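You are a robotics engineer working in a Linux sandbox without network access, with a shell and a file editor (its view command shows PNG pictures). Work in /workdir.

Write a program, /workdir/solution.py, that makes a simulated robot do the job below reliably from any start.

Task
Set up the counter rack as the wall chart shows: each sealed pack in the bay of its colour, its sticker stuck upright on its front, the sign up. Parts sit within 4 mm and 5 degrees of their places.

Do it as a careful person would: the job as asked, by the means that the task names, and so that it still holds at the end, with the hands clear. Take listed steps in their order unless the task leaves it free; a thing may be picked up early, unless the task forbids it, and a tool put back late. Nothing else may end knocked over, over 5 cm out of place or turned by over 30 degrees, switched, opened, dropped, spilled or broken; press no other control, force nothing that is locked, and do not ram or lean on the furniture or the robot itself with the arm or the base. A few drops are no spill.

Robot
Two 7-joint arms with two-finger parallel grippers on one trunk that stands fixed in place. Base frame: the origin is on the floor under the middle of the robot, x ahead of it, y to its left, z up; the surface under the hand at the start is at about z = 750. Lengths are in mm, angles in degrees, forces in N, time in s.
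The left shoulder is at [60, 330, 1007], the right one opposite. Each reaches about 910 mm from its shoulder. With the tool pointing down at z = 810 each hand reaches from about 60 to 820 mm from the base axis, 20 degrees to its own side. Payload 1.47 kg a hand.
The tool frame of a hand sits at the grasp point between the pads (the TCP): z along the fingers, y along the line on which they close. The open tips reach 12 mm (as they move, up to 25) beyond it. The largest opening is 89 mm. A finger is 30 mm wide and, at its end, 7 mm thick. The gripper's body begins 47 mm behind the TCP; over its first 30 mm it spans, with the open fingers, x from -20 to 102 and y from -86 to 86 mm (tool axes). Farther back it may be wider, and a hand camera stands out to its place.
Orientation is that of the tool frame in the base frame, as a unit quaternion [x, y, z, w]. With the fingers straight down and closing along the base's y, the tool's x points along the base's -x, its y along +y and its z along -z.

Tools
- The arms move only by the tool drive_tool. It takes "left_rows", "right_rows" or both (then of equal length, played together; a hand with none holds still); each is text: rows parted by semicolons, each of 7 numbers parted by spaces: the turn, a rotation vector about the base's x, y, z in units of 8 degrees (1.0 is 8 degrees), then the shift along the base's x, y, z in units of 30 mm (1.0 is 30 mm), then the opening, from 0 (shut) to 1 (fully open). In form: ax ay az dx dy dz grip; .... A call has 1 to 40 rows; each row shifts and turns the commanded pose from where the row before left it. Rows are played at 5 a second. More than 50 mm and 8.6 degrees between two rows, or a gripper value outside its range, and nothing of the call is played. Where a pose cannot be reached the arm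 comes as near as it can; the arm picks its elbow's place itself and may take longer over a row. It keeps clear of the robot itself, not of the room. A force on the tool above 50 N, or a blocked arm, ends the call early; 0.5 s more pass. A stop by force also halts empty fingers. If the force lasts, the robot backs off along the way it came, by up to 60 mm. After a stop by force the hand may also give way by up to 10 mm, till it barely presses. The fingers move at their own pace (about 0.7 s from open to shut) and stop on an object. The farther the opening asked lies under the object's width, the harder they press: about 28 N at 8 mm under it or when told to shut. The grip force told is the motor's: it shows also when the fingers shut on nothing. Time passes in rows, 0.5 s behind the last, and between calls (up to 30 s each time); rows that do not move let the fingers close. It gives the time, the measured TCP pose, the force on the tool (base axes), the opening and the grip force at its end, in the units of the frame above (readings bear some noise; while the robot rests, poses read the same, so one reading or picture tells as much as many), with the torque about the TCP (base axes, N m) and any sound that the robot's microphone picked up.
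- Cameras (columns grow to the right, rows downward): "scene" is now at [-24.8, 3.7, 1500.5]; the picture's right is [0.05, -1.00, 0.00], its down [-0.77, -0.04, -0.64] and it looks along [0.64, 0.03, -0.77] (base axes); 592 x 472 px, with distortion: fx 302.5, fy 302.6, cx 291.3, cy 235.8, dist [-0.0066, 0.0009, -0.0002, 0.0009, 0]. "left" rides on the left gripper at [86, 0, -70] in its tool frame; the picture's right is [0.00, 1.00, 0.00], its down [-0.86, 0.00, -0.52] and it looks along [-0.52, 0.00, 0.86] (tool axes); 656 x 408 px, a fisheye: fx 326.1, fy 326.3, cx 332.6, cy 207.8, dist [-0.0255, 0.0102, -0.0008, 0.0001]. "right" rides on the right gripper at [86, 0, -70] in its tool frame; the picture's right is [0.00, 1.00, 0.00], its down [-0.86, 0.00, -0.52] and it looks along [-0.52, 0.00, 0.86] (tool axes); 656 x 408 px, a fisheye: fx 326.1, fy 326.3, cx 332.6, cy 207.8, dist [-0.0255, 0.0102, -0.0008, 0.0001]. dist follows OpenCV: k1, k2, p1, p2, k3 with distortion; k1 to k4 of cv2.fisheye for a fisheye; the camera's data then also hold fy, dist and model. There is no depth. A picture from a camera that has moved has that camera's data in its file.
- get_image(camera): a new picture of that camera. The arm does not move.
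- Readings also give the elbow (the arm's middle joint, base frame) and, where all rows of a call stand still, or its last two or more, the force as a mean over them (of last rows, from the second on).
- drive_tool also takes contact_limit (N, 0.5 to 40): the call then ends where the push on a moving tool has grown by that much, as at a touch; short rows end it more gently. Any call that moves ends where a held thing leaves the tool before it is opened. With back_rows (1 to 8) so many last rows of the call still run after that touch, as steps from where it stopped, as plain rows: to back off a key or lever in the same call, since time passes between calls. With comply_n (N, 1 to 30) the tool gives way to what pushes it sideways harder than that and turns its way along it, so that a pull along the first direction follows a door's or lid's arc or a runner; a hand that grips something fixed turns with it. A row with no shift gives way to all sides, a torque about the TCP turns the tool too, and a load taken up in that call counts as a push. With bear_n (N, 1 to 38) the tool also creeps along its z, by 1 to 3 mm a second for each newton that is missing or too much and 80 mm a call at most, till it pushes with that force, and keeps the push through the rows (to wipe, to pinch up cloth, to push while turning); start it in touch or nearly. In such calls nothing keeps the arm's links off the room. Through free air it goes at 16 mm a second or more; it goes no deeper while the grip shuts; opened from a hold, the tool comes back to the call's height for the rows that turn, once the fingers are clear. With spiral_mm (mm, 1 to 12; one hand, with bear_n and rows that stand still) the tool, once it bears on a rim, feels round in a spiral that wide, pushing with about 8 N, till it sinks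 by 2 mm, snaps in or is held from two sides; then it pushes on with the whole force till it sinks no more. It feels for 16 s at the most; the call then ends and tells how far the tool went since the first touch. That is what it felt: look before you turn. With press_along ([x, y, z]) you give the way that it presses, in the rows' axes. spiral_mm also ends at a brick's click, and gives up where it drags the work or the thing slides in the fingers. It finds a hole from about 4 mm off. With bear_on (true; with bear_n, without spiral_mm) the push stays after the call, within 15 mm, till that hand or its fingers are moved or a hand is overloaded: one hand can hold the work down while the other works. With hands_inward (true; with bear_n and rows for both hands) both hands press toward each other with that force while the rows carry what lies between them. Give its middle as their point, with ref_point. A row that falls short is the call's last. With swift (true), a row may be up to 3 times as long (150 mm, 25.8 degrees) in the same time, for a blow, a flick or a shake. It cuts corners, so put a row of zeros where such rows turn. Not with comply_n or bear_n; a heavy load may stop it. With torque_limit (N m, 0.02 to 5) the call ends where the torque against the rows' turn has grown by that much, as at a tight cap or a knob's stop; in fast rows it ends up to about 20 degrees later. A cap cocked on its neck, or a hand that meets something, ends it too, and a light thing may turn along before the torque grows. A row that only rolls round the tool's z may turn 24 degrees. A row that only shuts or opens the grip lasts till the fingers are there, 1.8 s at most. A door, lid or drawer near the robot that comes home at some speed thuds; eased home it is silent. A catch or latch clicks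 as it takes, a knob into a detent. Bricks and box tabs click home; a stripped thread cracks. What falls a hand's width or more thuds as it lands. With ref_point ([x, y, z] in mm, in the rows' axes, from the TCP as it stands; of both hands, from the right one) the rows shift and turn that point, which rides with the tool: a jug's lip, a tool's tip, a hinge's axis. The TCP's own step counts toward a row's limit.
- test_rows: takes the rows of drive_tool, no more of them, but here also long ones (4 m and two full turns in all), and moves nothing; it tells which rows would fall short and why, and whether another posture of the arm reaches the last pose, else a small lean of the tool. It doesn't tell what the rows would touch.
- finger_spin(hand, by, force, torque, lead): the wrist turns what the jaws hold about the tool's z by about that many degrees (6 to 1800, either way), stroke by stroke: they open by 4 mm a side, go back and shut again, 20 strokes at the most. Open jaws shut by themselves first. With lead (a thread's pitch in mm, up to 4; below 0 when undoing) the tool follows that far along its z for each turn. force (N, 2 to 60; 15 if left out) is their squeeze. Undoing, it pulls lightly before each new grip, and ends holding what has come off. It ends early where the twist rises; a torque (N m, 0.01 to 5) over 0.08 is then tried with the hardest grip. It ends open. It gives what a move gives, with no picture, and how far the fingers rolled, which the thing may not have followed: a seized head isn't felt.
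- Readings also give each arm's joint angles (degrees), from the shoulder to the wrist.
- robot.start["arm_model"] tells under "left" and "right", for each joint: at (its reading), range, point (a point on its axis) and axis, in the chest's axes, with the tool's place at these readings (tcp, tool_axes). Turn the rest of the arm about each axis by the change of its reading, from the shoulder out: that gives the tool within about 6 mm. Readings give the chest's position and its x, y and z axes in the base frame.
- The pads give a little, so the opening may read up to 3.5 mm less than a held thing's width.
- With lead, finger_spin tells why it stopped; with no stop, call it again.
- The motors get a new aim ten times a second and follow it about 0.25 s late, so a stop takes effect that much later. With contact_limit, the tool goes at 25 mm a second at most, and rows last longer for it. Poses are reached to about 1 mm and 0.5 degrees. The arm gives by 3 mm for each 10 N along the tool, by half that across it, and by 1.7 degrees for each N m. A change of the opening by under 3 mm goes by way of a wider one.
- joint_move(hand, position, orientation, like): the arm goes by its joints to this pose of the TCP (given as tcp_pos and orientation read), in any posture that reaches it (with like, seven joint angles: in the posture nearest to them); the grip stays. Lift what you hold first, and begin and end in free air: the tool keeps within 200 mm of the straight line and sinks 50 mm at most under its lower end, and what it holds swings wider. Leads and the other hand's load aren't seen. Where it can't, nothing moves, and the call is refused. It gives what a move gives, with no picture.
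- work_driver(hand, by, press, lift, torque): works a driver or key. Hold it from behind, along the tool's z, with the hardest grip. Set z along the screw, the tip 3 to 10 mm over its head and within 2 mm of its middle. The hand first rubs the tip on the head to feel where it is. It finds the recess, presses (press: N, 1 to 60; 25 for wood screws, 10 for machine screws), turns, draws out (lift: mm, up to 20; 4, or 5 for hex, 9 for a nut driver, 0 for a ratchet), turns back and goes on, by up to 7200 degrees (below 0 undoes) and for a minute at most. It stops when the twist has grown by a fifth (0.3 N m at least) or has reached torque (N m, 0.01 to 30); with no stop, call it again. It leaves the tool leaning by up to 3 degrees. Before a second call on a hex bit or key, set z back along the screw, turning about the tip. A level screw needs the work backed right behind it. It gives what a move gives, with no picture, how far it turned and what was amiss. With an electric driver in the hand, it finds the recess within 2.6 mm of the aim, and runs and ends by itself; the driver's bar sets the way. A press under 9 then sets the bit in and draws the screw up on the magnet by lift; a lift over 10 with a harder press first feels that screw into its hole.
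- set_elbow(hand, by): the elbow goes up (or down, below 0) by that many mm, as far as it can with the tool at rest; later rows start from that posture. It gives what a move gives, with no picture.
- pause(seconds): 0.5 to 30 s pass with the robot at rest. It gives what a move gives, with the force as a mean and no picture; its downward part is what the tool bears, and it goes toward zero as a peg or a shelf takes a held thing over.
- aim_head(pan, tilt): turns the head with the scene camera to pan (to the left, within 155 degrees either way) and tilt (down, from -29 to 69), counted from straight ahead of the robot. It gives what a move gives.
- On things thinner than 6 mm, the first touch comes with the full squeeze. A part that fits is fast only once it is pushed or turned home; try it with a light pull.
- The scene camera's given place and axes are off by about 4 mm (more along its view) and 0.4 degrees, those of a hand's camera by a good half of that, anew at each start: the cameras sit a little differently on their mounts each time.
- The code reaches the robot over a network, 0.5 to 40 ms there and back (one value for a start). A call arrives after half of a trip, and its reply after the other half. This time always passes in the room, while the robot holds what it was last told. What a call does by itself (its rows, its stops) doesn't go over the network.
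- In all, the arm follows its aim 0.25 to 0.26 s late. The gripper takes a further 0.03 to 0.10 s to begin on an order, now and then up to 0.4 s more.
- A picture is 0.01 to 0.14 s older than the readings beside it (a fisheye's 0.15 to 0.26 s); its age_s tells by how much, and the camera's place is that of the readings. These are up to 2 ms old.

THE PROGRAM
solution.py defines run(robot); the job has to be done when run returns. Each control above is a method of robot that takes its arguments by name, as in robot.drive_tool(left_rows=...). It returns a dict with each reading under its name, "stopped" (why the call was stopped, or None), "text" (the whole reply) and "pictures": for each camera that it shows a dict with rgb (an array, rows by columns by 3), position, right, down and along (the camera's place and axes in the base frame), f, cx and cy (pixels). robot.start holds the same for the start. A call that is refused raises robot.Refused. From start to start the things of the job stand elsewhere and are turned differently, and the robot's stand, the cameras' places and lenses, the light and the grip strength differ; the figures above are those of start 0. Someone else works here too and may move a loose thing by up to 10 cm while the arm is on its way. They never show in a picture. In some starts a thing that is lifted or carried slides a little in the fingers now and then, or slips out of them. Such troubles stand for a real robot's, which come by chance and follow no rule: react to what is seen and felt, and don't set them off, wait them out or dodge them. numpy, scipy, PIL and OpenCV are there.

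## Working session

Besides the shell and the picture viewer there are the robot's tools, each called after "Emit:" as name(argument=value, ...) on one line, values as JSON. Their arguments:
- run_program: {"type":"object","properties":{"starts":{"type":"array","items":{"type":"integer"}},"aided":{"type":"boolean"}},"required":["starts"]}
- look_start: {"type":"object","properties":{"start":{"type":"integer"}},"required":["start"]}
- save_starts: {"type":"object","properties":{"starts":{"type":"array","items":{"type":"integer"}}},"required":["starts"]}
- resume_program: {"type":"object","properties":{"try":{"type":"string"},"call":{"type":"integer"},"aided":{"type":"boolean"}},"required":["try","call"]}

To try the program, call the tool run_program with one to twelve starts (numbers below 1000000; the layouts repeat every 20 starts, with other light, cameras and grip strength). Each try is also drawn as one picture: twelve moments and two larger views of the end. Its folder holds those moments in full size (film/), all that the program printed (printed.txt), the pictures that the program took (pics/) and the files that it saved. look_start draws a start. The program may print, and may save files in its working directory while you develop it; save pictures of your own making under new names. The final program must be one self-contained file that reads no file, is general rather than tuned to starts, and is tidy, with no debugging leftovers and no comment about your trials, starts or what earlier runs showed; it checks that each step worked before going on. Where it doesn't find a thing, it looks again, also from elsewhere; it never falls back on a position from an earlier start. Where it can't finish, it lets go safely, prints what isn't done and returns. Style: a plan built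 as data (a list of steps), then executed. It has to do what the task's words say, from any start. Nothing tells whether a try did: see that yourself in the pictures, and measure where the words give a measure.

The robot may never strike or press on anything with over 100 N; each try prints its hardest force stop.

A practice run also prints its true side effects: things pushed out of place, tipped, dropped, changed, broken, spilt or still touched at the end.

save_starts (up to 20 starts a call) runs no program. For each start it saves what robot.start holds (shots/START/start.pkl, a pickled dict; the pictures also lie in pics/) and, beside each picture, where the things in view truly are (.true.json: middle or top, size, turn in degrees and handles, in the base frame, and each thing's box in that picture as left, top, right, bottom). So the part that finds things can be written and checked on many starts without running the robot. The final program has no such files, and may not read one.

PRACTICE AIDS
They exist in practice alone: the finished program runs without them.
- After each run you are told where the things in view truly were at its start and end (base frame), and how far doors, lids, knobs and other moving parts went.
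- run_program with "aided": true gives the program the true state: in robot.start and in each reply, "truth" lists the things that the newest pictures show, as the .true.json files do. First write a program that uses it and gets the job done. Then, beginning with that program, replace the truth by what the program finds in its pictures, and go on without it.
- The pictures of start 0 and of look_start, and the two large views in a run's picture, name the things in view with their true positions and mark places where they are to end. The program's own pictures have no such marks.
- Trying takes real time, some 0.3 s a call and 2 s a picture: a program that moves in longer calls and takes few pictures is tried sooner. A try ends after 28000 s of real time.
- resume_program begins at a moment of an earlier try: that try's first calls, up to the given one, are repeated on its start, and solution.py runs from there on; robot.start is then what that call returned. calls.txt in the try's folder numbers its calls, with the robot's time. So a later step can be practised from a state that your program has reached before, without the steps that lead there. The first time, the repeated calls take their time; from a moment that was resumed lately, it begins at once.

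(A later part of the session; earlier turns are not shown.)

```bash
cd /workdir; ls; ls src runs; cat mk.sh; cat src/a_base.py
```

```text
__pycache__
crop.py
dev.py
devtail.py
e1.py
e2.py
e3.py
kin.py
lib.py
mk.sh
mont.py
pics
py
runs
shots
solution.py
src
start0
tmp
vis.py
x1.py
x2.py
x3.py
x4.py
x5.py
x6.py
x_common.py
runs:
002_start1
003_start1
004_start2
005_start19
006_start2
007_start2
008_start2
009_start2
010_start2
011_start2

src:
a_base.py
b_hand.py
c_control.py
#!/bin/bash
cd /workdir
if [ -z "$1" ]; then cat src/[a-z]_*.py > solution.py; else cat src/[a-z]_*.py devtail.py "$@" > solution.py; fi
python3 -m py_compile solution.py
import cv2
import numpy as np
from scipy import ndimage
from scipy.spatial.transform import Rotation

# ---------------------------------------------------------------- geometry (mm, degrees)

X, Y, Z = np.eye(3)


def unit(v):
    v = np.asarray(v, float)
    return v / np.linalg.norm(v)


def turn(axis, degrees):
    return Rotation.from_rotvec(unit(axis) * np.radians(degrees)).as_matrix()


def rotvec(matrix):
    return Rotation.from_matrix(matrix).as_rotvec(degrees=True)


def angle_between(a, b):
    return np.degrees(np.arccos(np.clip(unit(a) @ unit(b), -1, 1)))


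def axes_from(z, y):
    """The right-handed axes with this z, and with a y as near to the given one as can be."""
    z = unit(z)
    y = unit(y - z * (np.asarray(y) @ z))
    return np.column_stack([np.cross(y, z), y, z])


class Pose:
    """A place and a set of axes. `a * b` chains two poses; `a(points)` carries points out of a's frame."""

    def __init__(self, p=(0, 0, 0), R=np.eye(3)):
        self.p, self.R = np.array(p, float), np.array(R, float)

    def __mul__(self, other):
        return Pose(self(other.p), self.R @ other.R)

    def __call__(self, points):
        return np.asarray(points, float) @ self.R.T + self.p

    def inverse(self):
        return Pose(-self.R.T @ self.p, self.R.T)

    def shifted(self, by):
        return Pose(self.p + by, self.R)

    def nudged(self, by):
        """Shifted by by[:3] and turned by the rotation vector by[3:], both in its own axes."""
        return self * Pose(by[:3], Rotation.from_rotvec(by[3:], degrees=True).as_matrix())

    def turned_about(self, point, axis, degrees):
        R = turn(axis, degrees)
        return Pose(point + R @ (self.p - point), R @ self.R)

    def gap(self, other):
        """Distance and angle to another pose."""
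        return np.linalg.norm(self.p - other.p), np.linalg.norm(rotvec(self.R.T @ other.R))

    x = property(lambda self: self.R[:, 0])
    y = property(lambda self: self.R[:, 1])
    z = property(lambda self: self.R[:, 2])


def flat(x, y, z, yaw):
    return Pose((x, y, z), turn(Z, yaw))


# ---------------------------------------------------------------- cameras

class View:
    """A picture with its lens and its camera's pose (x right, y down, z along the view)."""

    def __init__(self, picture, mount_error=Pose()):
        u, _, vt = np.linalg.svd(np.column_stack([picture[k] for k in ("right", "down", "along")]))
        self.pose = Pose(picture["position"], u @ vt) * mount_error
        self.rgb = np.asarray(picture["rgb"], np.float32)
        self.focal = np.array([picture["f"], picture.get("fy", picture["f"])])
        self.centre = np.array([picture["cx"], picture["cy"]])
        self.dist = np.asarray(picture.get("dist", np.zeros(5)), float)
        self.fisheye = picture.get("model") == "fisheye"
        self.clear = np.ones(self.rgb.shape[:2], np.uint8)

    def _bend(self, angle):
        return np.polyval([*self.dist[3::-1], 1], angle * angle)

    def project(self, points):
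        q = (np.asarray(points, float) - self.pose.p) @ self.pose.R
        if self.fisheye:
            radius = np.hypot(q[..., 0], q[..., 1]) + 1e-9
            angle = np.arctan2(radius, q[..., 2])
            xy = q[..., :2] * (angle * self._bend(angle) / radius)[..., None]
        else:
            xy = q[..., :2] / np.maximum(q[..., 2:], 1e-3)
            r2 = np.minimum((xy * xy).sum(-1, keepdims=True), 4)
            xy = xy * (1 + r2 * (self.dist[0] + r2 * self.dist[1]))
        return self.centre + self.focal * xy

    def rays(self, pixels):
        xy = (np.asarray(pixels, float) - self.centre) / self.focal
        radius = np.linalg.norm(xy, axis=-1, keepdims=True) + 1e-9
        angle = radius
        for _ in range(6):
            angle = radius / (self._bend(angle) if self.fisheye else 1 + self.dist[0] * angle ** 2)
        angle = angle if self.fisheye else np.arctan(angle)
        return np.concatenate([xy / radius * np.sin(angle), np.cos(angle)], -1) @ self.pose.R.T

    def on_plane(self, pixels, point, normal=Z):
        rays = self.rays(pixels)
        return self.pose.p + rays * ((point - self.pose.p) @ normal / (rays @ normal))[..., None]

    def sample(self, image, pixels, mode=cv2.INTER_LINEAR):
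        pixels = np.asarray(pixels, np.float32)
        shape = pixels.shape[:-1]
        grid = pixels.reshape(-1, shape[-1] if len(shape) > 1 else 1, 2)
        return cv2.remap(image, grid, None, mode).reshape(shape + image.shape[2:])

    def sees(self, pixels):
        return self.sample(self.clear, pixels, cv2.INTER_NEAREST) > 0


# ---------------------------------------------------------------- fitting models to edges

class Edges:
    """Short straight pieces of a model's edges, each with the colour step expected across it."""

    def __init__(self, lines, piece=10.0):
        """lines: (start, end, direction to the outside, colour step from the outside to the inside)."""
        rows = []
        for index, (start, end, outward, step) in enumerate(lines):
            start, end = np.asarray(start, float), np.asarray(end, float)
            count = max(1, round(np.linalg.norm(end - start) / piece))
            half = (end - start) / (2 * count)
            rows += [(start + (2 * i + 1) * half, half, unit(outward), unit(step), index) for i in range(count)]
        self.middle, self.half, self.outward, self.step, self.line = (np.array(c) for c in zip(*rows))


def match_edges(view, pose, edges, reach, weakest):
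    """Seeks each piece up to `reach` pixels to either side. Gives its pixel, its normal, and if it was seen and found."""
    along = np.linspace(-0.8, 0.8, 5)[:, None]
    pixels = view.project(pose(edges.middle[:, None] + edges.half[:, None] * along))
    normal = (pixels[:, -1] - pixels[:, 0]) @ [[0, 1], [-1, 0]]
    normal /= np.linalg.norm(normal, axis=1, keepdims=True) + 1e-9
    outward = view.project(pose(edges.middle + edges.outward)) - pixels[:, 2]
    normal *= np.where((normal * outward).sum(1) < 0, -1, 1)[:, None]
    offsets = np.arange(-reach - 2, reach + 2.1, 0.5)
    grid = pixels[:, :, None] + normal[:, None, None] * offsets[:, None]
    profile = np.einsum("npoc,nc->no", view.sample(view.rgb, grid), edges.step) / len(along)
    slope = -2 * ndimage.gaussian_filter1d(profile, 1.6, axis=1, order=1, mode="nearest")
    clear = ndimage.minimum_filter1d(view.sees(grid).all(1), 9, axis=1)
    peak = (slope >= np.roll(slope, 1, 1)) & (slope >= np.roll(slope, -1, 1)) & clear & (abs(offsets) <= reach)
    score = np.where(peak, slope, 0) / (1 + (offsets / reach) ** 2)
    best = np.clip(score.argmax(1), 1, len(offsets) - 2)
    before, top, after = (slope[np.arange(len(best)), best + k] for k in (-1, 0, 1))
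    shift = offsets[best] + 0.25 * np.clip((after - before) / (2 * top - before - after + 1e-9), -1, 1)
    found = (score.max(1) > 0) & (top > weakest)
    return pixels[:, 2] + normal * shift[:, None], normal, clear[:, len(offsets) // 2], found


def fit_edges(views, edges_for, pose, freedom, reaches=(8, 5, 3, 2), weakest=2.5):
    """Moves `pose` till the model's edges lie on the pictures'.

    edges_for(view, pose) gives the edges that this view can show; freedom is how far the pose may be
    off along and about each of its own axes. Gives the pose and the share of seen pieces that agree."""
    freedom = np.asarray(freedom, float)
    free = np.flatnonzero(freedom)
    change = np.zeros(6)
    for reach in reaches:
        now = pose.nudged(change)
        matches, seen = [], 0
        for view in views:
            edges = edges_for(view, now)
            pixel, normal, visible, found = match_edges(view, now, edges, reach, weakest)
            matches.append((view, edges.middle[found], pixel[found], normal[found]))
            seen += (visible | found).sum()

        def misses(by):
            moved = pose.nudged(by)
            return np.concatenate([((v.project(moved(m)) - px) * n).sum(1) for v, m, px, n in matches])

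        if len(misses(change)) < 4:
            return now, 0.0
        slopes = np.column_stack([(misses(change + 0.1 * np.eye(6)[k]) - misses(change)) / 0.1 for k in free])
        for width in (reach, reach / 2, reach / 4, reach / 4):
            miss = misses(change)
            weighted = slopes.T / (1 + (miss / width) ** 2)
            prior = 1 / freedom[free] ** 2
            change[free] -= np.linalg.solve(weighted @ slopes + np.diag(prior), weighted @ miss + prior * change[free])
    return pose.nudged(change), (abs(misses(change)) < 1.2).sum() / max(seen, 8)
```

```bash
cd /workdir; cat src/b_hand.py src/c_control.py
```

```text
# ---------------------------------------------------------------- the hand's shape

MOUNT = Pose((85.5, 0, -70), axes_from((-0.5167, 0, 0.8562), (-0.8562, 0, -0.5167)))
FULL_OPENING = 89.0
DARKER = (-1, -1, -1)


def tip_reach(opening):
    """How far the fingertips stand beyond the TCP; they swing on links of 55 mm."""
    return np.sqrt(55 ** 2 - (35.5 - (FULL_OPENING - opening) / 2) ** 2) - 30


def finger_edges(opening):
    y, z = opening / 2, tip_reach(opening)
    lines = []
    for side in (np.array([1, 1, 1]), np.array([1, -1, 1])):
        lines += [(side * (-15, y + 0.15, z - 24), side * (-15, y + 0.15, z - 4), -side * Y, DARKER),
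                  (side * (-11, y + 1, z), side * (11, y + 1, z), -side * Y, DARKER),
                  (side * (15, y + 3, z - 2.3), side * (15, y + 6, z - 2.3), Z, DARKER),
                  (side * (15, y + 7.1, z - 14), side * (15, y + 7.1, z - 3), side * Y, DARKER),
                  (side * (15, y + 8, z - 36), side * (15, y + 8, z - 21), side * Y, DARKER)]
    return Edges(lines, 3.5)


def mount_error_from(picture, opening):
    """Where the camera truly sits against its given place, judged by the fingers' outline; and how well that fits."""
    view = View(picture)
    view.pose, view.rgb = Pose(), 30 * np.log(view.rgb + 25)
    edges = finger_edges(opening)
    tool, quality = fit_edges([view], lambda *_: edges, MOUNT.inverse(), (5, 5, 5, 0, 0, 0), (14, 10, 5, 3, 2))
    return MOUNT.inverse() * tool.inverse(), quality


# ---------------------------------------------------------------- moving the arms

class Trouble(Exception):
    """A step can't go on as planned."""


class Kinematics:
    def __init__(self, start, side):
        model = start["arm_model"][side]
        chest = Pose(start["chest position"], np.transpose(start["chest axes"]))
        self.home, self.limits = np.array(model["at"]), np.array(model["range"])
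        self.points = chest(model["point"])
        self.axes = np.array([unit(chest.R @ axis) for axis in model["axis"]])
        self.tool = chest * Pose(model["tcp"], np.transpose(model["tool_axes"]))

    def forward(self, joints):
        """The tool's pose and its Jacobian (shifts in units of 300 mm)."""
        turns = Rotation.from_rotvec(self.axes * (joints - self.home)[:, None], degrees=True).as_matrix()
        R, p, points, axes = np.eye(3), np.zeros(3), [], []
        for step, point, axis in zip(turns, self.points, self.axes):
            points.append(R @ point + p)
            axes.append(R @ axis)
            R, p = R @ step, points[-1] - R @ step @ point
        tool = Pose(p, R) * self.tool
        return tool, np.vstack([np.cross(axes, tool.p - np.array(points)).T / 300, np.transpose(axes)])

    def inverse(self, goal, joints):
        """The joint angles near the given ones that reach the goal, or None."""
        for _ in range(30):
            tool, jacobian = self.forward(joints)
            miss = np.r_[(goal.p - tool.p) / 300, np.radians(rotvec(goal.R @ tool.R.T))]
            if np.linalg.norm(miss) < 0.002:
                return joints
            step = np.degrees(jacobian.T @ np.linalg.solve(jacobian @ jacobian.T + 1e-3 * np.eye(6), miss))
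            joints = np.clip(joints + step * min(1, 30 / abs(step).max()), self.limits[:, 0] + 2, self.limits[:, 1] - 2)
        return None

    def strain(self, joints):
        """Grows near the joints' limits, with a stretched arm and with a low elbow."""
        room = np.minimum(joints - self.limits[:, 0], self.limits[:, 1] - joints)
        return (np.sum(np.maximum(0, 25 - room) ** 2) + max(0, 60 - joints[3]) ** 2 / 2
                + max(0, abs(joints[1]) - 55) ** 2 / 2 + max(0, 20 - abs(joints[5])) ** 2 / 2) / 10 + abs(joints[2]) / 15

    def posture(self, path, now=None):
        """The easiest joint angles for path[0] from which the rest of the path can be followed, and their cost."""
        to_goal = path[0].p - self.points[0]
        bearing = np.degrees(np.arctan2(to_goal[1], to_goal[0])) * np.sign(self.axes[0][2])
        best = None, np.inf
        for swivel in (0, 50, -50):
            for roll in (-110, 0, 110):
                first = joints = self.inverse(path[0], np.array([bearing + swivel, -10, -0.8 * swivel, 110, 0, 70, roll]))
                cost = 0
                for goal in path:
                    joints = None if joints is None else self.inverse(goal, joints)
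                    cost = np.inf if joints is None else max(cost, self.strain(joints))
                if now is not None and cost < np.inf:
                    cost += abs(first - now).max() / 25
                if cost < best[1]:
                    best = first, cost
        return best


class Hand:
    def __init__(self, robot, side, readings):
        self.robot, self.side, self.readings = robot, side, readings
        self.arm = Kinematics(robot.start, side)
        self.aim, self.opening = self.pose, FULL_OPENING
        self.mount_error = Pose()

    def _read(self, name):
        return np.array(self.readings[f"{self.side}_{name}"], float)

    pose = property(lambda self: Pose(self._read("tcp_pos"), Rotation.from_quat(self._read("orientation")).as_matrix()))
    joints = property(lambda self: self._read("joint angles"))
    force = property(lambda self: self._read("wrist_force"))
    width = property(lambda self: float(self._read("grip_width")))

    def _note(self, reply, goal):
        self.readings.update(reply)
        distance, angle = self.pose.gap(goal)
        on_course = not reply["stopped"] and distance < 6 and angle < 3
        self.aim = goal if on_course else self.pose
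        return on_course

    def _rows(self, goals, step, swing):
        rows, last = [], self.aim
        for goal in goals:
            shift, spin = goal.p - last.p, rotvec(goal.R @ last.R.T)
            count = int(max(1, np.ceil(np.linalg.norm(shift) / step), np.ceil(np.linalg.norm(spin) / swing)))
            rows += [([*(spin / count / 8), *(shift / count / 30)], Pose(last.p + shift * k, Rotation.from_rotvec(
                spin * k, degrees=True).as_matrix() @ last.R)) for k in np.arange(1, count + 1) / count]
            last = goal
        return rows

    def drive(self, *goals, step=25.0, swing=6.0, rest=1, **options):
        """Goes straight from goal to goal, `step` mm a row at most. Tells whether it arrived."""
        rows = self._rows(goals, step, swing)
        rows += [([0] * 6, goals[-1] if goals else self.aim)] * rest
        grip = self.opening / FULL_OPENING
        for first in range(0, len(rows), 40):
            batch = rows[first:first + 40]
            text = ";".join(" ".join(f"{v:.5f}" for v in (*row, grip)) for row, _ in batch)
            if not self._note(self.robot.drive_tool(**{f"{self.side}_rows": text}, **options), batch[-1][1]):
                return False
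        return True

    def move(self, *goals, **options):
        if not self.drive(*goals, **options):
            raise Trouble(f"the {self.side} hand didn't arrive ({self.readings['stopped'] or 'out of reach'})")

    def settle(self, goal, within=0.4):
        """Takes out what is left between the hand and a goal that is near."""
        for _ in range(3):
            distance, angle = self.pose.gap(goal)
            if distance < within and angle < 0.35:
                break
            self.move(Pose(self.aim.p + goal.p - self.pose.p, goal.R @ self.pose.R.T @ self.aim.R), rest=2)

    def grip(self, opening):
        self.opening = float(np.clip(opening, 0, FULL_OPENING))
        self.drive(rest=3)

    def travel(self, *path):
        """Goes through free air to path[0], in a posture from which the rest of the path can be driven."""
        joints, _ = self.arm.posture(path, self.joints)
        if joints is None:
            raise Trouble(f"out of the {self.side} arm's reach")
        goal = path[0]
        try:
            reply = self.robot.joint_move(hand=self.side, position=goal.p.tolist(), like=joints.tolist(),
                                          orientation=Rotation.from_matrix(goal.R).as_quat().tolist())
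        except self.robot.Refused as refusal:
            raise Trouble(f"the {self.side} arm can't go there ({refusal})")
        if not self._note(reply, goal):
            raise Trouble(f"the {self.side} hand didn't arrive ({reply['stopped']})")

    def picture(self):
        self.readings.update(self.robot.pause(seconds=0.5))
        return self.robot.get_image(camera=self.side)["pictures"][self.side]

    def look(self):
        return View(self.picture(), self.mount_error)
```

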